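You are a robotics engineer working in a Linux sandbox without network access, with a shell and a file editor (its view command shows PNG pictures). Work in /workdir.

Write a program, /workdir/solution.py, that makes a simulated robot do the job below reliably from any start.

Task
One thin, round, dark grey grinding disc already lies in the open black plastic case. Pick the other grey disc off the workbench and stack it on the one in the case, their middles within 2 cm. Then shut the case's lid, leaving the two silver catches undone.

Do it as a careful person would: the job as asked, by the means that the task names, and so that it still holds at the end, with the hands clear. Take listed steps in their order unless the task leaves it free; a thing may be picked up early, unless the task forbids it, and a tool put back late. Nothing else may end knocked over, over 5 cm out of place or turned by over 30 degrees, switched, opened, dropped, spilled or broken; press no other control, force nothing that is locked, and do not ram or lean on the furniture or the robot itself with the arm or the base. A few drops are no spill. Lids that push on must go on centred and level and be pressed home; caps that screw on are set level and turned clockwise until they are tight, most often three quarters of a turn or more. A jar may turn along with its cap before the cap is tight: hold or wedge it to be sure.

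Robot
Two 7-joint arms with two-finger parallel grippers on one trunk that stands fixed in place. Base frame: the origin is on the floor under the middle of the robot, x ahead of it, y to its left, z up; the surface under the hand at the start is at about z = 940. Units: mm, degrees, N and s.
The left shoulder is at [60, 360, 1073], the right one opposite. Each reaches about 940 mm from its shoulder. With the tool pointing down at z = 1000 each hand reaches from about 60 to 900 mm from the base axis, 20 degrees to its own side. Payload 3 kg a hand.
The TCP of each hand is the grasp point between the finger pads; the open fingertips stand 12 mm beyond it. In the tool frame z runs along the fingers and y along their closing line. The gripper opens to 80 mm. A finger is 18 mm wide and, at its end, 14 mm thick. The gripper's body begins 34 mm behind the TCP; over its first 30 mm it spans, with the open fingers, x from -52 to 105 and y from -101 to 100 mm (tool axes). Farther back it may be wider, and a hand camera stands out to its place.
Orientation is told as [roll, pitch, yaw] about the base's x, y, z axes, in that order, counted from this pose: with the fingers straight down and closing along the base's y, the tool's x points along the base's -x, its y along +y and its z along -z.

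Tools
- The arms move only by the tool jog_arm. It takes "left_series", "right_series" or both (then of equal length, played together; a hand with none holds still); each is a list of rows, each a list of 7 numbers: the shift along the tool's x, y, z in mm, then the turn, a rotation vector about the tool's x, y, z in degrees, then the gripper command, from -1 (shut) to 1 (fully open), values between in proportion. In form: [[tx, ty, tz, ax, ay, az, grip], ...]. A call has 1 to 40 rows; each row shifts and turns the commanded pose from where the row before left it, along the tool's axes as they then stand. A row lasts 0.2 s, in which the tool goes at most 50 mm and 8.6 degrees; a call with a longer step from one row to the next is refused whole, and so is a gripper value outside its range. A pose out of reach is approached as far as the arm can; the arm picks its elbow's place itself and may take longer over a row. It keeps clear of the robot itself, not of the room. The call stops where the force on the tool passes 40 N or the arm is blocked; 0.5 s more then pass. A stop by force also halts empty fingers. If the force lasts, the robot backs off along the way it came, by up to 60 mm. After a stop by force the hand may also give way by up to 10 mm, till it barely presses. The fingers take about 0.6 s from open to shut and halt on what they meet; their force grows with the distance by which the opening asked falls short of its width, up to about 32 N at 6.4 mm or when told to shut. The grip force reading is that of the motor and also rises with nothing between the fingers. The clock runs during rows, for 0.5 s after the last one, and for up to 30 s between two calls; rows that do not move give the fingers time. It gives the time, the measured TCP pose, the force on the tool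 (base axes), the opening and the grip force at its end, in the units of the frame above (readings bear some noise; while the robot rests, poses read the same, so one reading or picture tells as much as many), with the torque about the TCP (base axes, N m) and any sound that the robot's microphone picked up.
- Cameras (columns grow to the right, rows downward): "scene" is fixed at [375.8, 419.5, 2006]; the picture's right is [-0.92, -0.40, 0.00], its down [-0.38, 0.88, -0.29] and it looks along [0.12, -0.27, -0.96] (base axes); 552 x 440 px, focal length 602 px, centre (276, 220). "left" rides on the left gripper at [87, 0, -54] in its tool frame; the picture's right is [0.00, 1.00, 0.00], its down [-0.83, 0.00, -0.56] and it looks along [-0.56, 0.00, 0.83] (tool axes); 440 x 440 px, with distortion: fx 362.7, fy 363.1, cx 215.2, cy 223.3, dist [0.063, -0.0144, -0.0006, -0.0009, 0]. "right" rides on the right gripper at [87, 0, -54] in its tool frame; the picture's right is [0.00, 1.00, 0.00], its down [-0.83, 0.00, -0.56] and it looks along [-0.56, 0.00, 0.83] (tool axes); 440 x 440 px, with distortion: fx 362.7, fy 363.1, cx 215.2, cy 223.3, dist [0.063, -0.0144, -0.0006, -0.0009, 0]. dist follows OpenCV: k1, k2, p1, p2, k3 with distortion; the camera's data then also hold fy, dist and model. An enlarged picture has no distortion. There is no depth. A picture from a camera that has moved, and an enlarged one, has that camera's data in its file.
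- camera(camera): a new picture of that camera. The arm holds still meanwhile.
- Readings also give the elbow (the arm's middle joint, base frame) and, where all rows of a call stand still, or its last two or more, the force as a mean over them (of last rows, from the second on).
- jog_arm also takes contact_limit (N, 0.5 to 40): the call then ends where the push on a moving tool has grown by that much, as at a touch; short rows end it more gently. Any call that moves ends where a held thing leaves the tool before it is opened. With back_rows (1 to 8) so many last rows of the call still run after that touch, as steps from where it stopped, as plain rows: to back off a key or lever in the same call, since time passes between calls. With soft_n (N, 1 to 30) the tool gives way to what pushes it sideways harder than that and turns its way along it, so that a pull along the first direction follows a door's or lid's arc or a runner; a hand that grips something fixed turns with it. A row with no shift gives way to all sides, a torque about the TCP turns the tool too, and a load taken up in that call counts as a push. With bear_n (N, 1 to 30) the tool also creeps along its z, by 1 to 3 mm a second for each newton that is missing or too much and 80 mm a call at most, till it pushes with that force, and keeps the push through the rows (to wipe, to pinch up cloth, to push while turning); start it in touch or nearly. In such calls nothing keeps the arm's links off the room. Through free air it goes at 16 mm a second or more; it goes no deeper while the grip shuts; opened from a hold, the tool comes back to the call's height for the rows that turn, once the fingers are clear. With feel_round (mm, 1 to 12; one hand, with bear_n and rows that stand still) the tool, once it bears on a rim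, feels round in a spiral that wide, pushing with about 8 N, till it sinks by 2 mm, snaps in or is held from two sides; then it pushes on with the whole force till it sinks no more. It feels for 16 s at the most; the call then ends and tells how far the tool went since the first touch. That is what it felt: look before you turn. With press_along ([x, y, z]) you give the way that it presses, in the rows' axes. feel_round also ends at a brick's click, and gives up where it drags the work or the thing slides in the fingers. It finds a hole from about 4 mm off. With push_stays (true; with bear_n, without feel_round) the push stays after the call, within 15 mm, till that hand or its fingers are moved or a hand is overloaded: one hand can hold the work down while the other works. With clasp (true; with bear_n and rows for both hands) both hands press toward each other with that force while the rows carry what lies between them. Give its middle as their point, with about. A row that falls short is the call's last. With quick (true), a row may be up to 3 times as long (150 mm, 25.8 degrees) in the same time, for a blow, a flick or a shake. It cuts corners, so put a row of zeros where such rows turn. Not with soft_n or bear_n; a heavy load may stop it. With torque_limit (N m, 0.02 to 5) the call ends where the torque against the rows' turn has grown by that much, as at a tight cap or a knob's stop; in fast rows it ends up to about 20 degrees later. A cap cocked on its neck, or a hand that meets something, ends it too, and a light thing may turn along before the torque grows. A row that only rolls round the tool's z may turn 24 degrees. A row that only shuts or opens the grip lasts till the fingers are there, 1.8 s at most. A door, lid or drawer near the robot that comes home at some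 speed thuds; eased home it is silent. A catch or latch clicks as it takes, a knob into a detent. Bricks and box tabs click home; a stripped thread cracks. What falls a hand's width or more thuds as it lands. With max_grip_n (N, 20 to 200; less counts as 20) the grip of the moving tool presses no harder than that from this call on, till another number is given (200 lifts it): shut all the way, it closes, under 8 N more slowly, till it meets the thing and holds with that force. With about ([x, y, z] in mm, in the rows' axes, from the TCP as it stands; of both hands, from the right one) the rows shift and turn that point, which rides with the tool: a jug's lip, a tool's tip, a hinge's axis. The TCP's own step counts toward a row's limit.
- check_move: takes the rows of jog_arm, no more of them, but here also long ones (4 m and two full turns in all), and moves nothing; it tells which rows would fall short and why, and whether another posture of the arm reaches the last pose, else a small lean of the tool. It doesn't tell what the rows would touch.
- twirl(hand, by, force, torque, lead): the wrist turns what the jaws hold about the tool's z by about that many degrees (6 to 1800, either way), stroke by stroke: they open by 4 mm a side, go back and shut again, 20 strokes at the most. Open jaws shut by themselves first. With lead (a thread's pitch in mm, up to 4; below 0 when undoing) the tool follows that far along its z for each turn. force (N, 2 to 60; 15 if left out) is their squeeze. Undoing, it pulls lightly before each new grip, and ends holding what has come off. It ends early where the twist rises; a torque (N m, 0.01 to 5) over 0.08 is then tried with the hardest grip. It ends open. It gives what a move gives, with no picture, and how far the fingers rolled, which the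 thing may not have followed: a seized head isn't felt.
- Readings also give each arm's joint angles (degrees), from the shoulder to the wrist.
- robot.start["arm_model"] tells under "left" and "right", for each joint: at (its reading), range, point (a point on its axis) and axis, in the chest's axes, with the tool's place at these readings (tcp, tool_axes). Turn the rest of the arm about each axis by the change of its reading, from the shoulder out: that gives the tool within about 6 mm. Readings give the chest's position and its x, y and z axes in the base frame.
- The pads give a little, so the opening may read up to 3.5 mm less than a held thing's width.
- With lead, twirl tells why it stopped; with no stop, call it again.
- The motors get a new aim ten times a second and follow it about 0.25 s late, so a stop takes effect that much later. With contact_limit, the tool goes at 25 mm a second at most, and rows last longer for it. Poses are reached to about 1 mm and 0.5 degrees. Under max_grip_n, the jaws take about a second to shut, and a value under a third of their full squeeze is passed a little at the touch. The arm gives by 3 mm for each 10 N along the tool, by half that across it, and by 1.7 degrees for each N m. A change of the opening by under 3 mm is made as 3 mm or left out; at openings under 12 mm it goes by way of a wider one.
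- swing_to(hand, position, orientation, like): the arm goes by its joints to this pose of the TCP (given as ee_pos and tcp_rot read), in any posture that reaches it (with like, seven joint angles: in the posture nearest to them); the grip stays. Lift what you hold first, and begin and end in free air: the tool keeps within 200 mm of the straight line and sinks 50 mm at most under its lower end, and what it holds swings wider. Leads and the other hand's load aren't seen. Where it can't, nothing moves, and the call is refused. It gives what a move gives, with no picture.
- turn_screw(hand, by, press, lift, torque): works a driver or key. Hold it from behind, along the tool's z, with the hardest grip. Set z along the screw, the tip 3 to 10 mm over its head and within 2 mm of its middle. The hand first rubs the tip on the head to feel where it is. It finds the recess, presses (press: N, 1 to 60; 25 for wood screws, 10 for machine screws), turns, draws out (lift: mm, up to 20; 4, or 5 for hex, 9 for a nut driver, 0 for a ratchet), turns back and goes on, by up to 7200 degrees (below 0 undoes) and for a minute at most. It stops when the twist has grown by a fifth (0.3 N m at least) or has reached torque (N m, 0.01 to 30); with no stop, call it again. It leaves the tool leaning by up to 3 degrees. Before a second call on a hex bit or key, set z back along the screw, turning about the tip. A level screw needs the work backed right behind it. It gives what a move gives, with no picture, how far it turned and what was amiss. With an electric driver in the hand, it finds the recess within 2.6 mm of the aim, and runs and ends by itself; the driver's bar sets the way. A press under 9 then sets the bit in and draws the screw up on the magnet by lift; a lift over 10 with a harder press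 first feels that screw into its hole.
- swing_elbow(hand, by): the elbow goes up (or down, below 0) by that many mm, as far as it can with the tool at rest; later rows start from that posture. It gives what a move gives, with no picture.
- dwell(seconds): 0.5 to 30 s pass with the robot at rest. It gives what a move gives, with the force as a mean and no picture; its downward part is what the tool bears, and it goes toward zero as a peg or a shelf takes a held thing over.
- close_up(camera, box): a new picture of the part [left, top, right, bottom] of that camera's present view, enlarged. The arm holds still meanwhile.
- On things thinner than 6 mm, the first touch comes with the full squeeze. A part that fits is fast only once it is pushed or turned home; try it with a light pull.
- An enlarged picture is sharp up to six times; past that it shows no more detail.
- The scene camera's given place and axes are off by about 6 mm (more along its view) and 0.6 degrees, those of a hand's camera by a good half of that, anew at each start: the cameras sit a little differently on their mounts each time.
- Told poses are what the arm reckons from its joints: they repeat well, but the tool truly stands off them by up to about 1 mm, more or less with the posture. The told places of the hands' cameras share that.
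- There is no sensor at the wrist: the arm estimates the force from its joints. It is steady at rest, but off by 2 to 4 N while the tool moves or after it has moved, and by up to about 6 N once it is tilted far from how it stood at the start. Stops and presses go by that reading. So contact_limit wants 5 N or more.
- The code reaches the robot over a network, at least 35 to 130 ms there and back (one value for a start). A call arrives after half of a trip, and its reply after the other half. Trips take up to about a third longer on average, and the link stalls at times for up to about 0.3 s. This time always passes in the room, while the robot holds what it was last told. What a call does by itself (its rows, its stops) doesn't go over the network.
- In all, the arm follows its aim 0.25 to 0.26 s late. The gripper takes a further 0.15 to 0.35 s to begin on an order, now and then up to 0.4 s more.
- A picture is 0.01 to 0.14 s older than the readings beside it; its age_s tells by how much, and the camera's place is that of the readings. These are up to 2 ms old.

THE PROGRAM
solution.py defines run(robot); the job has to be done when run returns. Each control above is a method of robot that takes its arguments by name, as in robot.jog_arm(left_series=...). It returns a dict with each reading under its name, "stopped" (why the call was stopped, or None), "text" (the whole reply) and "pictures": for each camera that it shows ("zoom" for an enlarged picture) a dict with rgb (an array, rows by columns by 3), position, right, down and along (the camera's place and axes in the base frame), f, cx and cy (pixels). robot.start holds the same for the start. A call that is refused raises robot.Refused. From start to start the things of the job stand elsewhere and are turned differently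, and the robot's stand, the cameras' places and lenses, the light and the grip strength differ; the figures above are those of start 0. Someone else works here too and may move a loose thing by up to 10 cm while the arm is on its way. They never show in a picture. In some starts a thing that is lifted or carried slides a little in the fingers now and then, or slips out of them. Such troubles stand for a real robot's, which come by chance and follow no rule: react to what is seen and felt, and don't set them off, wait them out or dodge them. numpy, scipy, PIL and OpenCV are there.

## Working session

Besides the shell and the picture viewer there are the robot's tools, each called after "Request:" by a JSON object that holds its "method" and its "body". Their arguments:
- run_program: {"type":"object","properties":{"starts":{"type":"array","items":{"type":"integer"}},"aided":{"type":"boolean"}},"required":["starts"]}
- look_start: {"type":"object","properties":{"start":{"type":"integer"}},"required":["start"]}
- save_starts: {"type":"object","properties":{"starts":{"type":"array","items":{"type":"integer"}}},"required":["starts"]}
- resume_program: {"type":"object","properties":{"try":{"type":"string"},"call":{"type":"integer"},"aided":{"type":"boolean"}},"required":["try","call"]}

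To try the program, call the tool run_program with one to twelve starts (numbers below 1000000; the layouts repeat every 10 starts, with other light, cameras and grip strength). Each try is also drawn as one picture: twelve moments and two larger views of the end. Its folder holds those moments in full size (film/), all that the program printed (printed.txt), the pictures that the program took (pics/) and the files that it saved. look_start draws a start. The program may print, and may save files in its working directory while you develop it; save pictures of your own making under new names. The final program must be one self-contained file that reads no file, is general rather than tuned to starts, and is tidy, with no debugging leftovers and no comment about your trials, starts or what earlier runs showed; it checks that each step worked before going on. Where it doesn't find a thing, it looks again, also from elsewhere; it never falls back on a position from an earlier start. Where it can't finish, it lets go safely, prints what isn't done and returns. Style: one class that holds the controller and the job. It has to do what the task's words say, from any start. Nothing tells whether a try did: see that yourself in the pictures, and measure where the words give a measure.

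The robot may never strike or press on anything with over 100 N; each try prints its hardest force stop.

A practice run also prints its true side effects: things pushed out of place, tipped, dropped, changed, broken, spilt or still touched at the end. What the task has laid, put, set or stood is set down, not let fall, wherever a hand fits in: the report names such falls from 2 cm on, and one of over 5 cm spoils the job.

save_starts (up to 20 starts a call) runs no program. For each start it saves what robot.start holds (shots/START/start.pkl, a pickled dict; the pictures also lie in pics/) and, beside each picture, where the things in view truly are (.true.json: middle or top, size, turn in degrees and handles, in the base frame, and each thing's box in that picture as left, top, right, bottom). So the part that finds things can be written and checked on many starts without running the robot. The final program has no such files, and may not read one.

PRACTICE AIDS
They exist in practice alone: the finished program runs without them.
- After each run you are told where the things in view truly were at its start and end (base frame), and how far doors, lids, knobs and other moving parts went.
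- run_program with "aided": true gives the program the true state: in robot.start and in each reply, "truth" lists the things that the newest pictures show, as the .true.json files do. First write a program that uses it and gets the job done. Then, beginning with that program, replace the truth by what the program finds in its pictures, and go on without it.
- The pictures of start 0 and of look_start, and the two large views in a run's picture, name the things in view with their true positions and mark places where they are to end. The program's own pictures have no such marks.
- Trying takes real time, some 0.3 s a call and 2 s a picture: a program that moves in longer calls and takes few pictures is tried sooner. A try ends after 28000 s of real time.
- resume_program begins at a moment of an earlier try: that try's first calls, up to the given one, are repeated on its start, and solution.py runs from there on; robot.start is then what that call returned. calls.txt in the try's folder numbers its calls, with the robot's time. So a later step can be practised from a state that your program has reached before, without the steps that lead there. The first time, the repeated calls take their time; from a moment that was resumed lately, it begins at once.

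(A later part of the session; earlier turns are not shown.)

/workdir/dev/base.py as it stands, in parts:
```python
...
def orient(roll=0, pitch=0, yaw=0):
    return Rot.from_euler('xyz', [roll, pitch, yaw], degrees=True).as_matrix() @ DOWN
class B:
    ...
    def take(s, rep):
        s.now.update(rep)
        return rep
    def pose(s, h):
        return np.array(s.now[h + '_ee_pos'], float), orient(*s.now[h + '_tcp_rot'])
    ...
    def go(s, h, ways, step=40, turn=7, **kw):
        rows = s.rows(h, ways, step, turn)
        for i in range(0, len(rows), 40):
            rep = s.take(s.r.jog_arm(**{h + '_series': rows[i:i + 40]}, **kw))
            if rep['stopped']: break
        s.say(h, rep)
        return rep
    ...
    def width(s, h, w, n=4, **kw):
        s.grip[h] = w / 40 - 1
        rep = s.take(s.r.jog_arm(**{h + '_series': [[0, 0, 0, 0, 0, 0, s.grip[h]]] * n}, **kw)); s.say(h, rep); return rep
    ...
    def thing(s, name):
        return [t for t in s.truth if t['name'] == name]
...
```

```bash
cd /workdir; cat > dev/short.py <<'E'
import sys,re
for l in open(sys.argv[1]):
    l=re.sub(r' T \[.*?\]','',l); l=re.sub(r' q \[.*?\] el \[.*?\]','',l); l=l.replace('stop None []','').replace('the commanded pose is now the measured one','').replace("the commanded pose now lies on the row's line, as far along as the tool got",'')
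    print(l.rstrip()[:int(sys.argv[2]) if len(sys.argv)>2 else 200])
E
for s in 0 10 1; do echo == $s; python3 dev/short.py runs/005_start$s/printed.txt | grep -E "TRY|cam|stop|w 5[0-9]|heard" | cut -c1-150; done
```

```text
== 0
  cam left [([660.0, 464.0, 942.0], 163.0, 0, [940.0, 945.0]), ([495.0, 95.0, 946.0], 180.0, 0, [944.0, 949.0])]
TRY 952.6 5
left t 9.3 [659.8, 464.1, 952.5] [-0.1, -0.1, -10.0] F [-0.5, -1.0, 1.0] w 58.1 32.0
left t 14.3 [659.7, 464.5, 1060.8] [-0.1, -0.1, -10.0] F [-0.9, -1.5, -1.6] w 58.1 32.3
  cam left [([660.0, 464.0, 1050.0], 163.0, 0, [1048.0, 1053.0]), ([495.0, 95.0, 946.0], 180.0, 0, [944.0, 949.0])]
left t 15.8 [660.3, 463.7, 1059.4] [-0.1, 0.0, -10.0] F [-2.4, -0.4, 0.0] w 58.1 32.0
  cam left [([660.0, 463.0, 1049.0], 163.0, 0, [1047.0, 1052.0]), ([495.0, 95.0, 946.0], 180.0, 0, [944.0, 949.0])]
left t 17.1 [659.4, 463.4, 961.1] [-0.1, 0.1, -10.0] F [0.2, 1.0, 1.4] w 58.1 32.6
left t 18.3 [660.3, 464.8, 952.6] [-0.1, 0.2, -10.0] F [-1.6, -0.8, 1.3] w 58.1 32.1
  cam left [([660.0, 464.0, 942.0], 163.0, 0, [940.0, 945.0]), ([495.0, 95.0, 946.0], 180.0, 0, [944.0, 949.0])]
TRY 952.6 40
left t 26.9 [660.1, 464.0, 952.8] [0.0, 0.0, -10.0] F [1.0, -0.1, 0.4] w 58.1 32.0
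left t 28.1 [659.8, 464.2, 1059.2] [0.0, 0.1, -10.0] F [-2.2, -0.2, 0.1] w 58.1 32.2
  cam left [([659.0, 464.0, 1049.0], 163.0, 0, [1047.0, 1052.0]), ([495.0, 95.0, 946.0], 180.0, 0, [944.0, 949.0])]
left t 30.0 [659.8, 463.5, 1060.7] [-0.1, -0.2, -10.1] F [-1.1, -0.2, 0.7] w 12.2 0.1 stop stopped in row 4 (left hand): the held thing left the tool;
  cam left [([670.0, 456.0, 942.0], 161.0, 0, [940.0, 945.0]), ([495.0, 95.0, 946.0], 180.0, 0, [944.0, 949.0])]
  cam left [([670.0, 456.0, 942.0], 161.0, 0, [940.0, 945.0]), ([495.0, 95.0, 946.0], 180.0, 0, [944.0, 949.0])]
TRY 952.0 40
left t 38.6 [669.8, 455.4, 952.4] [0.0, 0.0, -10.0] F [-0.8, -0.9, 0.8] w 58.1 32.0
left t 39.8 [670.3, 455.8, 1059.7] [0.0, 0.1, -10.0] F [-0.8, 0.0, -1.4] w 58.1 32.8
  cam left [([670.0, 455.0, 1050.0], 161.0, 0, [1047.0, 1052.0]), ([495.0, 95.0, 946.0], 180.0, 0, [944.0, 949.0])]
left t 41.3 [670.3, 456.1, 1060.2] [0.0, 0.1, -10.0] F [-0.5, 0.8, 0.2] w 58.1 31.5
  cam left [([671.0, 455.0, 1047.0], 161.0, 0, [1045.0, 1050.0]), ([495.0, 95.0, 946.0], 180.0, 0, [944.0, 949.0])]
left t 42.7 [669.8, 455.3, 959.8] [0.3, -0.1, -10.0] F [1.1, -0.8, -0.3] w 48.1 0.0 stop stopped in row 3 (left hand): the held thing left the tool;  
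  cam left [([664.0, 422.0, 942.0], 161.0, 0, [940.0, 945.0]), ([495.0, 95.0, 946.0], 180.0, 0, [944.0, 949.0])]
TRY 953.5 40
left t 53.5 [663.4, 422.0, 953.8] [0.2, -0.1, -10.0] F [-0.9, -0.5, 2.2] w 58.1 31.6
left t 54.6 [664.3, 422.7, 1059.8] [-0.1, 0.4, -10.0] F [-0.8, -0.4, -1.2] w 58.1 31.9
  cam left [([665.0, 422.0, 1048.0], 161.0, 1, [1045.0, 1051.0]), ([495.0, 95.0, 946.0], 180.0, 0, [944.0, 949.0])]
left t 56.2 [664.5, 421.5, 1060.0] [0.0, -0.2, -10.1] F [-2.4, 0.1, 0.6] w 58.1 32.1
  cam left [([665.0, 421.0, 1048.0], 161.0, 0, [1046.0, 1051.0]), ([495.0, 95.0, 946.0], 180.0, 0, [944.0, 949.0])]
left t 57.5 [663.8, 422.0, 960.6] [-0.1, -0.3, -10.0] F [-1.2, 0.6, 1.8] w 58.1 31.9
left t 59.0 [664.0, 422.3, 953.9] [0.1, 0.2, -10.0] F [-1.2, 0.3, 2.4] w 58.1 32.1
  cam left [([665.0, 422.0, 942.0], 161.0, 0, [940.0, 945.0]), ([495.0, 95.0, 946.0], 180.0, 0, [944.0, 949.0])]
== 10
  cam left [([660.0, 464.0, 942.0], 163.0, 0, [940.0, 945.0]), ([495.0, 95.0, 946.0], 180.0, 0, [944.0, 949.0])]
TRY 952.6 5
left t 9.0 [660.6, 464.0, 952.6] [0.0, 0.1, -9.6] F [-1.4, 0.8, 1.8] w 58.0 39.3
left t 13.9 [660.2, 463.0, 1060.3] [0.0, 0.1, -10.1] F [-2.0, 0.1, -1.2] w 58.0 39.8
  cam left [([660.0, 464.0, 1050.0], 162.0, 0, [1048.0, 1053.0]), ([495.0, 95.0, 946.0], 180.0, 0, [944.0, 949.0])]
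left t 15.3 [659.6, 465.0, 1060.0] [0.1, -0.1, -10.2] F [-1.2, 0.8, 0.0] w 58.0 39.9
  cam left [([659.0, 466.0, 1050.0], 162.0, 0, [1047.0, 1053.0]), ([495.0, 95.0, 946.0], 180.0, 0, [944.0, 949.0])]
left t 16.5 [660.6, 463.3, 960.0] [0.0, -0.2, -10.1] F [-0.5, -1.0, 0.6] w 58.0 40.4
left t 17.6 [660.0, 464.2, 952.7] [0.0, -0.1, -9.7] F [-1.8, 0.1, 0.6] w 58.0 40.4
  cam left [([660.0, 465.0, 942.0], 163.0, 0, [940.0, 945.0]), ([495.0, 95.0, 946.0], 180.0, 0, [944.0, 949.0])]
TRY 952.6 40
left t 25.6 [660.0, 465.0, 952.6] [-0.1, 0.1, -9.6] F [-2.3, 1.4, 0.7] w 58.0 39.7
left t 27.0 [659.4, 465.5, 1059.4] [0.0, -0.2, -10.2] F [-0.9, -1.4, 0.0] w 6.1 0.1 stop stopped in row 3 (left hand): the held thing left the tool;  
  cam left [([660.0, 466.0, 942.0], 161.0, 0, [940.0, 945.0]), ([495.0, 95.0, 946.0], 180.0, 0, [944.0, 949.0])]
  cam left [([660.0, 466.0, 942.0], 161.0, 0, [940.0, 945.0]), ([495.0, 95.0, 946.0], 180.0, 0, [944.0, 949.0])]
TRY 952.0 40
left t 34.9 [660.0, 466.0, 952.8] [0.1, 0.1, -10.0] F [-0.2, -0.2, 3.6] w 58.0 40.3
left t 36.1 [659.7, 465.9, 1058.9] [0.1, 0.2, -10.0] F [-1.6, -0.7, -0.7] w 58.0 40.1
  cam left [([660.0, 467.0, 1048.0], 161.0, 0, [1046.0, 1051.0]), ([495.0, 95.0, 946.0], 180.0, 0, [944.0, 949.0])]
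left t 37.7 [660.4, 465.7, 1060.5] [0.1, -0.3, -10.0] F [-1.7, 0.6, 0.7] w 29.1 0.0 stop stopped in row 4 (left hand): the held thing left the tool;  
  cam left [([664.0, 466.0, 942.0], 161.0, 0, [940.0, 945.0]), ([495.0, 95.0, 946.0], 180.0, 0, [944.0, 949.0])]
  cam left [([664.0, 466.0, 942.0], 161.0, 0, [940.0, 945.0]), ([495.0, 95.0, 946.0], 180.0, 0, [944.0, 949.0])]
TRY 953.5 40
left t 46.1 [664.3, 466.1, 952.5] [0.0, -0.1, -10.0] F [-1.7, 0.5, -0.7] w 58.0 39.9
left t 47.3 [664.2, 465.7, 1060.4] [0.1, -0.1, -10.0] F [-2.5, 1.1, -1.6] w 58.0 40.1
  cam left [([664.0, 466.0, 1050.0], 161.0, 0, [1047.0, 1053.0]), ([495.0, 95.0, 946.0], 180.0, 0, [944.0, 949.0])]
left t 49.0 [664.0, 465.4, 1059.7] [0.2, 0.4, -9.9] F [-0.9, -0.3, 0.9] w 0.0 30.7 stop stopped in row 4 (left hand): the held thing left the tool;  [
  cam left [([651.0, 489.0, 942.0], 162.0, 0, [940.0, 945.0]), ([495.0, 95.0, 946.0], 180.0, 0, [944.0, 949.0])]
  cam left [([651.0, 489.0, 942.0], 162.0, 0, [940.0, 945.0]), ([495.0, 95.0, 946.0], 180.0, 0, [944.0, 949.0])]
== 1
  cam left [([598.0, 312.0, 942.0], 115.0, 0, [940.0, 945.0]), ([443.0, 92.0, 946.0], 179.0, 0, [944.0, 949.0])]
TRY 952.6 5
left t 8.2 [597.8, 312.4, 952.8] [0.1, -0.2, -10.2] F [-2.2, 0.3, 0.4] w 58.0 42.9
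left t 13.2 [597.9, 312.1, 1060.5] [0.1, 0.1, -9.9] F [-0.3, -0.8, -0.9] w 58.0 42.3
  cam left [([598.0, 312.0, 1050.0], 115.0, 1, [1048.0, 1053.0]), ([443.0, 91.0, 946.0], 178.0, 0, [944.0, 949.0])]
left t 14.6 [597.8, 311.6, 1059.9] [0.2, 0.2, -9.9] F [-1.6, 1.2, -0.8] w 58.0 42.6
  cam left [([599.0, 312.0, 1050.0], 115.0, 1, [1047.0, 1053.0]), ([443.0, 91.0, 946.0], 178.0, 0, [944.0, 949.0])]
left t 15.8 [598.6, 311.8, 960.1] [-0.3, 0.0, -9.8] F [-0.6, -0.2, 0.7] w 58.0 42.4
left t 17.0 [598.6, 311.9, 952.9] [0.0, -0.3, -10.3] F [-0.4, -0.8, -0.9] w 58.0 43.1
  cam left [([599.0, 313.0, 942.0], 115.0, 0, [940.0, 945.0]), ([443.0, 91.0, 946.0], 178.0, 0, [944.0, 949.0])]
TRY 952.6 40
left t 25.4 [598.6, 312.5, 952.7] [0.0, -0.1, -9.8] F [-0.6, 0.8, 1.0] w 58.0 42.7
left t 27.1 [599.1, 313.2, 1060.3] [-0.1, 0.4, -9.9] F [-0.5, -0.1, -1.4] w 58.0 42.6
  cam left [([599.0, 313.0, 1050.0], 115.0, 1, [1047.0, 1053.0]), ([443.0, 91.0, 946.0], 178.0, 0, [944.0, 949.0])]
left t 28.6 [599.3, 312.8, 1059.5] [0.1, -0.2, -10.0] F [-0.7, -0.3, -1.3] w 58.0 42.2
  cam left [([599.0, 313.0, 1049.0], 115.0, 0, [1047.0, 1052.0]), ([443.0, 91.0, 946.0], 178.0, 0, [944.0, 949.0])]
left t 29.8 [599.2, 313.4, 960.2] [0.0, -0.3, -10.0] F [-1.7, 0.7, 0.7] w 58.3 43.5
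left t 31.0 [598.8, 312.8, 953.3] [0.1, 0.4, -10.0] F [-0.4, 0.0, 0.0] w 58.3 42.9
  cam left [([598.0, 313.0, 942.0], 111.0, 0, [940.0, 945.0]), ([443.0, 91.0, 946.0], 178.0, 0, [944.0, 949.0])]
TRY 952.0 40
left t 39.2 [598.7, 313.0, 952.6] [0.0, 0.0, -10.0] F [0.1, 0.8, 2.6] w 58.3 43.1
left t 40.4 [597.7, 313.3, 1059.5] [0.0, 0.0, -10.0] F [-1.0, -0.3, -0.5] w 58.3 42.5
  cam left [([598.0, 313.0, 1050.0], 111.0, 0, [1047.0, 1052.0]), ([443.0, 91.0, 946.0], 178.0, 0, [944.0, 949.0])]
left t 41.8 [598.3, 312.6, 1060.2] [0.1, 0.0, -10.0] F [-1.2, -0.5, 1.0] w 58.3 42.8
  cam left [([598.0, 313.0, 1050.0], 111.0, 0, [1047.0, 1052.0]), ([443.0, 91.0, 946.0], 178.0, 0, [944.0, 949.0])]
left t 43.1 [598.2, 313.2, 959.6] [0.0, -0.1, -10.0] F [-1.4, -2.0, -0.1] w 58.3 42.9
left t 44.2 [597.8, 312.7, 952.7] [0.0, 0.0, -10.0] F [-0.6, 0.7, 0.0] w 58.3 43.0
  cam left [([598.0, 313.0, 942.0], 111.0, 0, [940.0, 945.0]), ([443.0, 91.0, 946.0], 178.0, 0, [944.0, 949.0])]
TRY 953.5 40
left t 52.4 [598.7, 313.6, 953.8] [0.0, 0.0, -10.0] F [-0.9, -0.3, 0.7] w 58.3 43.1
left t 54.2 [597.0, 312.8, 1059.8] [-0.2, -0.1, -10.0] F [-0.9, -0.6, -0.7] w 58.3 42.8
  cam left [([597.0, 313.0, 1048.0], 111.0, 0, [1046.0, 1051.0]), ([443.0, 91.0, 946.0], 178.0, 0, [944.0, 949.0])]
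left t 55.6 [598.5, 313.4, 1059.8] [0.0, 0.1, -10.2] F [-1.7, 0.6, -0.3] w 58.3 42.7
  cam left [([598.0, 313.0, 1049.0], 111.0, 0, [1046.0, 1051.0]), ([443.0, 91.0, 946.0], 178.0, 0, [944.0, 949.0])]
left t 57.2 [597.7, 312.7, 960.0] [0.0, 0.0, -10.1] F [-1.7, -1.4, 0.8] w 48.2 0.0 stop stopped in row 3 (left hand): the held thing left the tool;  [
  cam left [([597.0, 313.0, 942.0], 107.0, 0, [940.0, 945.0]), ([443.0, 91.0, 946.0], 178.0, 0, [944.0, 949.0])]
```

```bash
cd /workdir; cat > dev/e5.py <<'E'
def run(robot):
    b = B(robot); b.say = lambda h, rep: None
    c = np.array(b.thing('bit case')[0]['centre']) * [1, 1, 0]
    def disc():
        return max([t for t in b.now['truth'] if t['name'] == 'grinding disc'], key=lambda t: np.linalg.norm(t['centre'] - c))
    def log(tag, rep):
        t = disc(); p, _ = b.pose('left')
        print(tag, 't', rep['clock'], 'off', (t['centre'] - p).round(1), t['foot_top_z'], 'tilt', t['tilt'], 'yaw', t['yaw'], 'w', rep['left_gripper_width'], rep['left_gripper_force'], (rep['stopped'] or '')[:60])
        return rep['stopped']
    R = orient(0, 0, -10)
    d = np.array(disc()['centre'])
    b.go('left', [([d[0], d[1], 1200], R), ([d[0], d[1], 1050], R)]); b.take(robot.camera(camera='left'))
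    d0 = d.copy()
    for step in (6, 12, 24, 40, 6, 12, 24, 40):
        d = np.array(disc()['centre']); print('TRY', step, d)
        b.go('left', [([d[0], d[1], 960], R)]); b.width('left', 80, 2)
        b.go('left', [([d[0], d[1], 951.7], R)], step=3); b.width('left', 80, 1)
        log('grip', b.width('left', 0, 1))
        bad = log('lift', b.go('left', [([d[0], d[1], 1020], R)], step=step))
        for k in range(4):
            if bad: break
            bad = log('move', b.go('left', [([d0[0] - 80 * (1 - k % 2), d0[1], 1020], R)], step=step))
        if not bad:
            p, _ = b.pose('left')
            bad = log('down', b.go('left', [([p[0], p[1], 956], R)], step=step))
        b.width('left', 80, 1)
        p, _ = b.pose('left')
        b.go('left', [([p[0], p[1], 1000], R)]); b.take(robot.camera(camera='left'))
E
cat dev/base.py dev/e5.py > solution.py
```

```text
(no output)
```

Request:
{"method": "run_program", "body": {"starts": [0,8,5], "aided": true}}

```text
start 0: the program ran to its end; ended at 130 s after 101 calls; force stops 0; side effects: none; picture: runs/006_start0/film.png
truly, at the start (base frame, mm): grinding disc middle [660.0, 464.0, 942.0], turned 163.0 degrees; grinding disc middle [495.0, 95.0, 946.0], turned 180.0 degrees; bit case lid middle [599.0, 117.0, 1054.0], turned to 110.0 degrees (shut 0.0, open 110.0); left catch of the bit case middle [444.0, 248.0, 970.0], turned to 70.0 degrees (shut 0.0, open 70.0); right catch of the bit case middle [408.0, 48.0, 970.0], turned to 70.0 degrees (shut 0.0, open 70.0); grinding point middle [509.0, 194.0, 951.0], turned -10.0 degrees; brown paper middle [412.0, -80.0, 941.0], its own corners [[446.0, 23.0, 940.0], [361.0, 16.0, 940.0], [378.0, -183.0, 940.0], [463.0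, -176.0, 940.0]], 100% lying open; grinding point middle [504.0, 165.0, 951.0], turned -10.0 degrees; bit case middle [500.0, 135.0, 967.0], turned -100.0 degrees
truly, at the end (base frame, mm): grinding disc middle [660.0, 463.0, 942.0], turned 161.0 degrees; grinding disc middle [495.0, 95.0, 946.0], turned 180.0 degrees; bit case lid middle [599.0, 117.0, 1054.0], turned to 110.0 degrees (shut 0.0, open 110.0); spring clamp middle [768.0, 678.0, 952.0], turned -120.0 degrees; left catch of the bit case middle [444.0, 248.0, 970.0], turned to 70.0 degrees (shut 0.0, open 70.0); grinding point middle [509.0, 194.0, 951.0], turned -10.0 degrees; grinding point middle [504.0, 165.0, 951.0], turned -10.0 degrees; bit case middle [500.0, 135.0, 967.0], turned -100.0 degrees; right catch of the bit case middle [408.0, 48.0, 970.0], turned to 70.0 degrees (shut 0.0, open 70.0); brown paper middle [412.0, -80.0, 941.0], its own corners [[446.0, 23.0, 940.0], [361.0, 16.0, 940.0], [378.0, -183.0, 940.0], [463.0, -176.0, 940.0]], 100% lying open
truly, parts that move: bit case lid turns from 0 (shut) to 110 (open) degrees: 110 at the start, 110 to 110 on the way, 110 at the end; left catch of the bit case turns from 0 (shut) to 70 (open) degrees: 70 at the start, 70 to 70 on the way, 70 at the end; right catch of the bit case turns from 0 (shut) to 70 (open) degrees: 70 at the start, 70 to 70 on the way, 70 at the end
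59. 464. 942.]
grip t 53.4 off [-0.9 -0.4 -9.3] [940.0, 945.0] tilt 0 yaw 161.0 w 58.1 32.6 
lift t 54.4 off [ -0.4  -0.6 -10. ] [1007.0, 1012.0] tilt 0 yaw 161.0 w 58.1 31.4 
move t 55.4 off [-0.6 -0.7 -9.6] [1007.0, 1013.0] tilt 0 yaw 161.0 w 58.1 31.8 
move t 56.6 off [  0.1  -0.3 -10.1] [1009.0, 1014.0] tilt 0 yaw 161.0 w 58.1 31.9 
move t 57.8 off [-0.6 -0.7 -9.5] [1006.0, 1011.0] tilt 0 yaw 161.0 w 58.1 32.2 
move t 59.0 off [-0.2 -0.3 -9.4] [1009.0, 1014.0] tilt 0 yaw 161.0 w 58.1 31.9 
down t 60.0 off [-0.3 -0.8 -9.5] [943.0, 948.0] tilt 0 yaw 161.0 w 58.1 31.6 
TRY 6 [660. 463. 942.]
grip t 68.1 off [-0.6 -0.4 -9.5] [940.0, 945.0] tilt 0 yaw 161.0 w 58.1 32.0 
lift t 71.1 off [-1.  -0.2 -9.3] [1006.0, 1011.0] tilt 0 yaw 161.0 w 58.1 31.9 
move t 74.5 off [-0.9 -0.7 -9.3] [1007.0, 1012.0] tilt 0 yaw 161.0 w 58.1 31.9 
move t 77.9 off [ -1.   -0.4 -10.1] [1009.0, 1014.0] tilt 0 yaw 161.0 w 58.1 31.4 
move t 81.3 off [ -0.8  -0.7 -10. ] [1007.0, 1013.0] tilt 0 yaw 161.0 w 58.1 32.0 
move t 84.7 off [ -0.4  -0.8 -10.1] [1008.0, 1013.0] tilt 0 yaw 161.0 w 58.1 31.7 
down t 87.5 off [ -0.9   0.  -10.1] [944.0, 949.0] tilt 0 yaw 161.0 w 58.1 32.4 
TRY 12 [660. 463. 942.]
grip t 95.8 off [ 0.4 -0.3 -9.4] [940.0, 945.0] tilt 0 yaw 161.0 w 58.1 32.0 
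lift t 97.7 off [-0.1 -0.3 -9.6] [1007.0, 1012.0] tilt 0 yaw 161.0 w 58.1 32.2 
move t 99.1 off [ 19.3  -0.6 -77.7] [940.0, 945.0] tilt 0 yaw 161.0 w 0.0 25.3 stopped in row 4 (left hand): the held thing left the tool; 
TRY 24 [638. 463. 942.]
grip t 107.2 off [ 0.1 -0.6 -9.4] [940.0, 945.0] tilt 0 yaw 161.0 w 58.1 31.8 
lift t 108.4 off [ -0.4  -0.1 -10. ] [1006.0, 1011.0] tilt 0 yaw 161.0 w 58.1 32.3 
move t 109.6 off [ -0.7  -0.3 -10.1] [1007.0, 1012.0] tilt 0 yaw 161.0 w 58.1 32.5 
move t 111.0 off [  0.   -0.7 -10.5] [1008.0, 1013.0] tilt 0 yaw 161.0 w 58.1 31.8 
move t 112.4 off [ -0.3  -0.5 -10.5] [1006.0, 1012.0] tilt 0 yaw 161.0 w 58.1 32.3 
move t 113.8 off [ -0.7  -0.5 -10.3] [1007.0, 1012.0] tilt 0 yaw 161.0 w 58.1 32.0 
down t 115.2 off [ -0.9  -0.1 -10.6] [943.0, 948.0] tilt 0 yaw 161.0 w 58.1 31.7 
TRY 40 [659. 463. 942.]
grip t 123.0 off [ 0.2 -0.8 -9.6] [940.0, 945.0] tilt 0 yaw 161.0 w 58.1 32.2 
lift t 124.0 off [-0.1 -0.7 -9.7] [1007.0, 1013.0] tilt 0 yaw 161.0 w 58.1 31.9 
move t 125.4 off [ 0.2 -0.9 -9.8] [1007.0, 1013.0] tilt 0 yaw 161.0 w 58.1 32.1 
move t 127.1 off [ -0.5  -1.1 -77.7] [940.0, 945.0] tilt 0 yaw 161.0 w 6.1 0.0 stopped in row 3 (left hand): the held thing left the tool;

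start 8: the program ran to its end; ended at 126 s after 101 calls; force stops 0; side effects: none; picture: runs/006_start8/film.png
truly, at the start (base frame, mm): grinding disc middle [705.0, 423.0, 942.0], turned -4.0 degrees; grinding disc middle [445.0, 95.0, 946.0], turned 180.0 degrees; bit case lid middle [549.0, 117.0, 1054.0], turned to 110.0 degrees (shut 0.0, open 110.0); left catch of the bit case middle [394.0, 248.0, 970.0], turned to 70.0 degrees (shut 0.0, open 70.0); right catch of the bit case middle [358.0, 48.0, 970.0], turned to 70.0 degrees (shut 0.0, open 70.0); brown paper middle [362.0, -80.0, 941.0], its own corners [[396.0, 23.0, 940.0], [311.0, 16.0, 940.0], [328.0, -183.0, 940.0], [413.0, -176.0, 940.0]], 100% lying open; grinding point middle [459.0, 194.0, 951.0], turned -10.0 degrees; bit case middle [450.0, 135.0, 967.0], turned -100.0 degrees; grinding point middle [454.0, 165.0, 951.0], turned -10.0 degrees; rag middle [521.0, -297.0, 954.0], its own corners [[530.0, -276.0, 941.0], [439.0, -247.0, 941.0], [527.0, -404.0, 941.0], [650.0, -310.0, 941.0]], 27% lying open
truly, at the end (base frame, mm): grinding disc middle [704.0, 424.0, 942.0], turned -1.0 degrees; grinding disc middle [445.0, 95.0, 946.0], turned 180.0 degrees; bit case lid middle [549.0, 117.0, 1054.0], turned to 110.0 degrees (shut 0.0, open 110.0); grinding point middle [459.0, 194.0, 951.0], turned -10.0 degrees; left catch of the bit case middle [394.0, 248.0, 970.0], turned to 70.0 degrees (shut 0.0, open 70.0); grinding point middle [454.0, 165.0, 951.0], turned -10.0 degrees; bit case middle [450.0, 135.0, 967.0], turned -100.0 degrees; right catch of the bit case middle [358.0, 48.0, 970.0], turned to 70.0 degrees (shut 0.0, open 70.0); radio middle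 [992.0, 150.0, 1036.0], turned -90.0 degrees; radio volume knob middle [941.0, 98.0, 996.0], turned to 0.0 degrees (shut 0.0, open 270.0); brown paper middle [362.0, -80.0, 941.0], its own corners [[396.0, 23.0, 940.0], [311.0, 16.0, 940.0], [328.0, -183.0, 940.0], [413.0, -176.0, 940.0]], 100% lying open; rag middle [521.0, -297.0, 954.0], its own corners [[530.0, -276.0, 941.0], [439.0, -247.0, 941.0], [527.0, -404.0, 941.0], [650.0, -310.0, 941.0]], 27% lying open; radio tuning knob middle [941.0, 51.0, 996.0], turned to 0.0 degrees (shut 0.0, open 270.0)
truly, parts that move: bit case lid turns from 0 (shut) to 110 (open) degrees: 110 at the start, 110 to 110 on the way, 110 at the end; left catch of the bit case turns from 0 (shut) to 70 (open) degrees: 70 at the start, 70 to 70 on the way, 70 at the end; right catch of the bit case turns from 0 (shut) to 70 (open) degrees: 70 at the start, 70 to 70 on the way, 70 at the end; radio volume knob turns from 0 (shut) to 270 (open) degrees: 0 at the start, 0 to 0 on the way, 0 at the end; radio tuning knob turns from 0 (shut) to 270 (open) degrees: 0 at the start, 0 to 0 on the way, 0 at the end
 37.8 
move t 54.9 off [-0.6  0.1 -9.4] [1007.0, 1013.0] tilt 0 yaw -1.0 w 58.0 37.8 
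move t 56.0 off [-0.5  0.8 -9.5] [1008.0, 1014.0] tilt 0 yaw -1.0 w 58.0 37.6 
move t 57.2 off [-0.6  0.7 -9.7] [1007.0, 1012.0] tilt 0 yaw -1.0 w 58.0 38.0 
move t 58.3 off [-0.7  0.1 -9.2] [1008.0, 1014.0] tilt 0 yaw -1.0 w 58.0 37.4 
down t 59.3 off [-0.1  0.3 -9.2] [945.0, 950.0] tilt 0 yaw -1.0 w 58.0 38.0 
TRY 6 [705. 423. 942.]
grip t 66.7 off [-0.2  0.4 -9. ] [940.0, 945.0] tilt 0 yaw -1.0 w 58.0 37.5 
lift t 69.6 off [-0.4  0.7 -9.7] [1007.0, 1012.0] tilt 0 yaw -1.0 w 58.0 38.0 
move t 73.0 off [-0.5  0.4 -9.5] [1007.0, 1013.0] tilt 0 yaw -1.0 w 58.0 37.8 
move t 74.8 off [ -7.7   0.5 -77.1] [940.0, 945.0] tilt 0 yaw -1.0 w 9.8 0.1 stopped in row 7 (left hand): the held thing left the tool; 
TRY 12 [656. 424. 942.]
grip t 83.0 off [-0.2  0.9 -9.5] [940.0, 945.0] tilt 0 yaw -1.0 w 58.0 37.6 
lift t 84.7 off [-0.7  0.1 -9.5] [1006.0, 1012.0] tilt 1 yaw -1.0 w 58.0 37.7 
move t 85.8 off [-0.6  0.5 -9.6] [1007.0, 1012.0] tilt 0 yaw -1.0 w 58.0 37.7 
move t 87.8 off [ -0.6   0.7 -10.1] [1008.0, 1013.0] tilt 0 yaw -1.0 w 58.0 38.3 
move t 89.7 off [-0.8  0.5 -9.2] [1008.0, 1014.0] tilt 1 yaw -1.0 w 58.0 38.6 
move t 91.7 off [-0.8  0.3 -9.7] [1007.0, 1012.0] tilt 0 yaw -1.0 w 58.0 37.7 
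down t 93.0 off [ -0.3   1.  -35.7] [940.0, 945.0] tilt 0 yaw -1.0 w 0.0 7.2 stopped in row 5 (left hand): the held thing left the tool; 
TRY 24 [705. 424. 942.]
grip t 101.2 off [-0.6  0.  -9.3] [940.0, 945.0] tilt 0 yaw -1.0 w 58.0 38.2 
lift t 102.3 off [-0.6  0.6 -9.4] [1007.0, 1012.0] tilt 0 yaw -1.0 w 58.5 37.3 
move t 103.7 off [  0.1  -0.2 -10.3] [1007.0, 1012.0] tilt 0 yaw -1.0 w 58.0 37.8 
move t 105.0 off [  0.    0.  -10.1] [1008.0, 1013.0] tilt 1 yaw -1.0 w 58.0 38.2 
move t 106.1 off [ 40.2   0.1 -78.2] [940.0, 945.0] tilt 0 yaw -1.0 w 6.2 0.0 stopped in row 3 (left hand): the held thing left the tool; 
TRY 40 [693. 423. 942.]
grip t 114.1 off [-0.5  0.5 -9.1] [940.0, 945.0] tilt 0 yaw -1.0 w 58.0 37.9 
lift t 115.0 off [-0.4  0.8 -9.6] [1007.0, 1012.0] tilt 0 yaw -1.0 w 58.0 38.5 
move t 116.8 off [-0.7  0.3 -9.3] [1007.0, 1012.0] tilt 0 yaw -2.0 w 58.0 37.5 
move t 118.5 off [ 0.1  0.3 -9.3] [1009.0, 1014.0] tilt 0 yaw -2.0 w 58.0 37.7 
move t 120.2 off [ 0.1  0.6 -9. ] [1007.0, 1012.0] tilt 0 yaw -1.0 w 58.0 37.9 
move t 121.9 off [ 0.   0.1 -9.4] [1008.0, 1013.0] tilt 0 yaw -2.0 w 58.0 37.7 
down t 123.0 off [-0.2 -0.2 -9.4] [944.0, 949.0] tilt 0 yaw -1.0 w 58.0 37.7

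start 5: the program ran to its end; ended at 168 s after 114 calls; force stops 0; side effects: none; picture: runs/006_start5/film.png
truly, at the start (base frame, mm): grinding disc middle [713.0, 404.0, 942.0], turned 140.0 degrees; grinding disc middle [445.0, 145.0, 946.0], turned 180.0 degrees; bit case lid middle [549.0, 167.0, 1054.0], turned to 110.0 degrees (shut 0.0, open 110.0); right catch of the bit case middle [358.0, 98.0, 970.0], turned to 70.0 degrees (shut 0.0, open 70.0); brown paper middle [362.0, -30.0, 941.0], its own corners [[396.0, 73.0, 940.0], [311.0, 66.0, 940.0], [328.0, -133.0, 940.0], [413.0, -126.0, 940.0]], 100% lying open; bit case middle [450.0, 185.0, 967.0], turned -100.0 degrees; left catch of the bit case middle [394.0, 298.0, 970.0], turned to 70.0 degrees (shut 0.0, open 70.0); rag middle [521.0, -247.0, 954.0], its own corners [[530.0, -226.0, 941.0], [439.0, -197.0, 941.0], [527.0, -354.0, 941.0], [650.0, -260.0, 941.0]], 27% lying open; grinding point middle [454.0, 215.0, 951.0], turned -10.0 degrees; grinding point middle [459.0, 244.0, 951.0], turned -10.0 degrees
truly, at the end (base frame, mm): grinding disc middle [712.0, 404.0, 942.0], turned 141.0 degrees; grinding disc middle [445.0, 145.0, 946.0], turned 180.0 degrees; bit case lid middle [549.0, 167.0, 1054.0], turned to 110.0 degrees (shut 0.0, open 110.0); art brush middle [982.0, 475.0, 1066.0], turned -162.0 degrees; art brush middle [988.0, 465.0, 1066.0], turned -130.0 degrees; grinding point middle [459.0, 244.0, 951.0], turned -10.0 degrees; tall glass middle [1001.0, 482.0, 1015.0], turned 180.0 degrees; tape measure middle [860.0, 680.0, 973.0], turned -140.0 degrees; grinding point middle [454.0, 215.0, 951.0], turned -10.0 degrees; spring clamp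 middle [718.0, 728.0, 952.0], turned -120.0 degrees; left catch of the bit case middle [394.0, 298.0, 970.0], turned to 70.0 degrees (shut 0.0, open 70.0); radio volume knob middle [941.0, 148.0, 996.0], turned to 0.0 degrees (shut 0.0, open 270.0); bit case middle [450.0, 185.0, 967.0], turned -100.0 degrees; right catch of the bit case middle [358.0, 98.0, 970.0], turned to 70.0 degrees (shut 0.0, open 70.0); radio middle [992.0, 200.0, 1036.0], turned -90.0 degrees; brown paper middle [362.0, -30.0, 941.0], its own corners [[396.0, 73.0, 940.0], [311.0, 66.0, 940.0], [328.0, -133.0, 940.0], [413.0, -126.0, 940.0]], 100% lying open
truly, parts that move: bit case lid turns from 0 (shut) to 110 (open) degrees: 110 at the start, 110 to 110 on the way, 110 at the end; right catch of the bit case turns from 0 (shut) to 70 (open) degrees: 70 at the start, 70 to 70 on the way, 70 at the end; left catch of the bit case turns from 0 (shut) to 70 (open) degrees: 70 at the start, 70 to 70 on the way, 70 at the end; radio volume knob turns from 0 (shut) to 270 (open) degrees: 0 at the start, 0 to 0 on the way, 0 at the end; radio tuning knob turns from 0 (shut) to 270 (open) degrees: 0 at the start, 0 to 0 on the way, 0 at the end
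ve t 83.3 off [-0.5 -0.8 -9.8] [1008.0, 1013.0] tilt 0 yaw 141.0 w 58.1 43.7 
down t 85.0 off [-0.6 -0.9 -9.5] [944.0, 949.0] tilt 0 yaw 141.0 w 58.1 43.7 
TRY 6 [711. 404. 942.]
grip t 93.3 off [-0.2 -0.9 -9.1] [940.0, 945.0] tilt 0 yaw 141.0 w 58.1 44.1 
lift t 96.3 off [ 0.  -1.1 -9.5] [1008.0, 1014.0] tilt 0 yaw 141.0 w 58.1 44.0 
move t 99.8 off [-0.5 -0.5 -9.7] [1008.0, 1013.0] tilt 0 yaw 141.0 w 58.1 43.7 
move t 103.2 off [ 0.5 -0.5 -9.5] [1008.0, 1014.0] tilt 0 yaw 141.0 w 58.1 43.3 
move t 106.6 off [ 0.3 -0.4 -9.5] [1008.0, 1014.0] tilt 0 yaw 141.0 w 58.1 44.0 
move t 110.0 off [-0.3 -0.2 -9.2] [1008.0, 1014.0] tilt 0 yaw 141.0 w 58.1 43.9 
down t 112.8 off [-0.2 -0.2 -8.8] [944.0, 949.0] tilt 0 yaw 141.0 w 58.1 43.8 
TRY 12 [712. 403. 942.]
grip t 120.8 off [ 0.  -0.9 -9.1] [940.0, 945.0] tilt 0 yaw 141.0 w 58.1 43.4 
lift t 122.6 off [ 0.  -1.  -9.2] [1007.0, 1012.0] tilt 0 yaw 141.0 w 58.1 44.4 
move t 124.6 off [ 0.9 -0.8 -9.1] [1007.0, 1012.0] tilt 0 yaw 141.0 w 58.1 44.5 
move t 126.6 off [ 0.8 -0.9 -9.3] [1008.0, 1013.0] tilt 0 yaw 141.0 w 58.1 44.0 
move t 128.7 off [ 0.7  0.  -9.2] [1008.0, 1013.0] tilt 0 yaw 141.0 w 58.1 44.6 
move t 130.7 off [ 0.6 -0.8 -9. ] [1008.0, 1013.0] tilt 0 yaw 141.0 w 58.1 44.0 
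down t 132.5 off [ 0.4 -1.3 -9.2] [944.0, 949.0] tilt 0 yaw 141.0 w 58.1 44.1 
TRY 24 [714. 404. 942.]
grip t 140.6 off [-0.6 -0.8 -9.1] [940.0, 945.0] tilt 0 yaw 141.0 w 58.1 43.5 
lift t 141.8 off [-0.8 -0.7 -9.5] [1008.0, 1013.0] tilt 0 yaw 141.0 w 58.1 44.4 
move t 143.2 off [-1.  -0.1 -9.3] [1007.0, 1012.0] tilt 0 yaw 141.0 w 58.1 43.6 
move t 144.7 off [-0.9 -0.8 -9.7] [1010.0, 1015.0] tilt 0 yaw 141.0 w 58.1 43.6 
move t 146.1 off [-0.4 -0.6 -9.6] [1007.0, 1012.0] tilt 0 yaw 141.0 w 58.1 44.1 
move t 147.6 off [ 0.1 -0.8 -9.6] [1008.0, 1014.0] tilt 0 yaw 141.0 w 58.1 44.1 
down t 148.8 off [-1.1 -1.  -9.8] [943.0, 949.0] tilt 0 yaw 141.0 w 58.1 43.9 
TRY 40 [713. 403. 942.]
grip t 156.9 off [-0.9 -0.8 -9.2] [940.0, 946.0] tilt 0 yaw 141.0 w 58.1 44.0 
lift t 158.0 off [-0.7 -1.  -9.4] [1007.0, 1013.0] tilt 0 yaw 141.0 w 58.1 43.7 
move t 159.0 off [-0.5 -0.6 -9. ] [1008.0, 1013.0] tilt 0 yaw 141.0 w 58.1 44.1 
move t 160.0 off [-0.6 -0.7 -9.1] [1008.0, 1013.0] tilt 0 yaw 141.0 w 58.1 44.3 
move t 161.2 off [-0.7 -0.7 -9.6] [1007.0, 1013.0] tilt 0 yaw 141.0 w 58.1 43.8 
move t 163.2 off [-0.5 -0.4 -9.7] [1009.0, 1014.0] tilt 0 yaw 141.0 w 58.1 44.5 
down t 164.3 off [-0.6 -0.1 -8.8] [944.0, 949.0] tilt 0 yaw 141.0 w 58.1 44.2
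```

```bash
cd /workdir; for s in 0 8 5; do echo == $s; grep -E "TRY|stopped" runs/006_start$s/printed.txt | cut -c1-130; done; grep -B8 stopped runs/006_start0/printed.txt | head -30 | cut -c1-130
```

```text
== 0
TRY 6 [660. 464. 942.]
move t 13.9 off [  8.8  -0.8 -78. ] [940.0, 945.0] tilt 0 yaw 161.0 w 40.3 0.0 stopped in row 6 (left hand): the held thing left t
TRY 12 [640. 463. 942.]
move t 28.8 off [ 15.6  -0.7 -77.7] [940.0, 945.0] tilt 0 yaw 161.0 w 6.1 0.0 stopped in row 4 (left hand): the held thing left th
TRY 24 [641. 464. 942.]
TRY 40 [659. 464. 942.]
TRY 6 [660. 463. 942.]
TRY 12 [660. 463. 942.]
move t 99.1 off [ 19.3  -0.6 -77.7] [940.0, 945.0] tilt 0 yaw 161.0 w 0.0 25.3 stopped in row 4 (left hand): the held thing left t
TRY 24 [638. 463. 942.]
TRY 40 [659. 463. 942.]
move t 127.1 off [ -0.5  -1.1 -77.7] [940.0, 945.0] tilt 0 yaw 161.0 w 6.1 0.0 stopped in row 3 (left hand): the held thing left t
== 8
TRY 6 [705. 423. 942.]
move t 17.1 off [ -8.7  -1.  -78.3] [940.0, 945.0] tilt 0 yaw -2.0 w 4.2 0.0 stopped in row 9 (left hand): the held thing left the
TRY 12 [667. 422. 942.]
TRY 24 [706. 423. 942.]
lift t 44.9 off [  2.   -0.1 -78.2] [940.0, 945.0] tilt 0 yaw -2.0 w 9.8 0.1 stopped in row 3 (left hand): the held thing left the
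TRY 40 [708. 423. 942.]
TRY 6 [705. 423. 942.]
move t 74.8 off [ -7.7   0.5 -77.1] [940.0, 945.0] tilt 0 yaw -1.0 w 9.8 0.1 stopped in row 7 (left hand): the held thing left the
TRY 12 [656. 424. 942.]
down t 93.0 off [ -0.3   1.  -35.7] [940.0, 945.0] tilt 0 yaw -1.0 w 0.0 7.2 stopped in row 5 (left hand): the held thing left the
TRY 24 [705. 424. 942.]
move t 106.1 off [ 40.2   0.1 -78.2] [940.0, 945.0] tilt 0 yaw -1.0 w 6.2 0.0 stopped in row 3 (left hand): the held thing left th
TRY 40 [693. 423. 942.]
== 5
TRY 6 [713. 404. 942.]
TRY 12 [713. 403. 942.]
TRY 24 [713. 404. 942.]
TRY 40 [714. 403. 942.]
TRY 6 [711. 404. 942.]
TRY 12 [712. 403. 942.]
TRY 24 [714. 404. 942.]
TRY 40 [713. 403. 942.]
TRY 6 [660. 464. 942.]
grip t 9.3 off [ 0.6 -1.  -9.5] [940.0, 945.0] tilt 0 yaw 163.0 w 58.1 32.0 
lift t 12.3 off [  0.5  -1.2 -10.8] [1005.0, 1011.0] tilt 0 yaw 162.0 w 58.1 31.4 
move t 13.9 off [  8.8  -0.8 -78. ] [940.0, 945.0] tilt 0 yaw 161.0 w 40.3 0.0 stopped in row 6 (left hand): the held thing left t
TRY 12 [640. 463. 942.]
grip t 22.2 off [-0.2 -0.6 -9.5] [940.0, 945.0] tilt 0 yaw 161.0 w 58.1 31.8 
lift t 24.0 off [ 0.2 -0.6 -9.8] [1006.0, 1012.0] tilt 0 yaw 161.0 w 58.1 31.8 
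move t 25.6 off [  0.3  -0.6 -10.2] [1008.0, 1013.0] tilt 0 yaw 161.0 w 58.1 32.0 
move t 27.6 off [ -0.1  -0.4 -10.2] [1008.0, 1013.0] tilt 0 yaw 161.0 w 58.1 31.9 
move t 28.8 off [ 15.6  -0.7 -77.7] [940.0, 945.0] tilt 0 yaw 161.0 w 6.1 0.0 stopped in row 4 (left hand): the held thing left th
--
move t 74.5 off [-0.9 -0.7 -9.3] [1007.0, 1012.0] tilt 0 yaw 161.0 w 58.1 31.9 
move t 77.9 off [ -1.   -0.4 -10.1] [1009.0, 1014.0] tilt 0 yaw 161.0 w 58.1 31.4 
move t 81.3 off [ -0.8  -0.7 -10. ] [1007.0, 1013.0] tilt 0 yaw 161.0 w 58.1 32.0 
move t 84.7 off [ -0.4  -0.8 -10.1] [1008.0, 1013.0] tilt 0 yaw 161.0 w 58.1 31.7 
down t 87.5 off [ -0.9   0.  -10.1] [944.0, 949.0] tilt 0 yaw 161.0 w 58.1 32.4 
TRY 12 [660. 463. 942.]
grip t 95.8 off [ 0.4 -0.3 -9.4] [940.0, 945.0] tilt 0 yaw 161.0 w 58.1 32.0 
lift t 97.7 off [-0.1 -0.3 -9.6] [1007.0, 1012.0] tilt 0 yaw 161.0 w 58.1 32.2 
move t 99.1 off [ 19.3  -0.6 -77.7] [940.0, 945.0] tilt 0 yaw 161.0 w 0.0 25.3 stopped in row 4 (left hand): the held thing left t
--
move t 111.0 off [  0.   -0.7 -10.5] [1008.0, 1013.0] tilt 0 yaw 161.0 w 58.1 31.8 
move t 112.4 off [ -0.3  -0.5 -10.5] [1006.0, 1012.0] tilt 0 yaw 161.0 w 58.1 32.3 
move t 113.8 off [ -0.7  -0.5 -10.3] [1007.0, 1012.0] tilt 0 yaw 161.0 w 58.1 32.0 
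down t 115.2 off [ -0.9  -0.1 -10.6] [943.0, 948.0] tilt 0 yaw 161.0 w 58.1 31.7 
TRY 40 [659. 463. 942.]
grip t 123.0 off [ 0.2 -0.8 -9.6] [940.0, 945.0] tilt 0 yaw 161.0 w 58.1 32.2 
lift t 124.0 off [-0.1 -0.7 -9.7] [1007.0, 1013.0] tilt 0 yaw 161.0 w 58.1 31.9 
move t 125.4 off [ 0.2 -0.9 -9.8] [1007.0, 1013.0] tilt 0 yaw 161.0 w 58.1 32.1 
move t 127.1 off [ -0.5  -1.1 -77.7] [940.0, 945.0] tilt 0 yaw 161.0 w 6.1 0.0 stopped in row 3 (left hand): the held thing left t
```

```bash
cd /workdir; sed -i 's/for step in (6, 12, 24, 40, 6, 12, 24, 40)/for step in (12, 12, 12, 12, 12)/; s/; b.take(robot.camera(camera=.left.))$//' dev/e5.py; python3 - <<'E'
s=open('/workdir/dev/e5.py').read()
s=s.replace("    d0 = d.copy()","    b.take(robot.camera(camera='left')); d0 = d.copy(); out = []")
s=s.replace("print(tag, 't', rep['clock'], 'off', (t['centre'] - p).round(1), t['foot_top_z'], 'tilt', t['tilt'], 'yaw', t['yaw'], 'w', rep['left_gripper_width'], rep['left_gripper_force'], (rep['stopped'] or '')[:60])","print('LOST' if rep['stopped'] else round((t['centre'] - p)[2], 1), end=' ')")
s=s.replace("print('TRY', step, d)","print('\\nTRY', d, disc()['yaw'], end=' ')")
open('/workdir/dev/e5.py','w').write(s)
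E
cat dev/base.py dev/e5.py > solution.py
```

```text
(no output)
```

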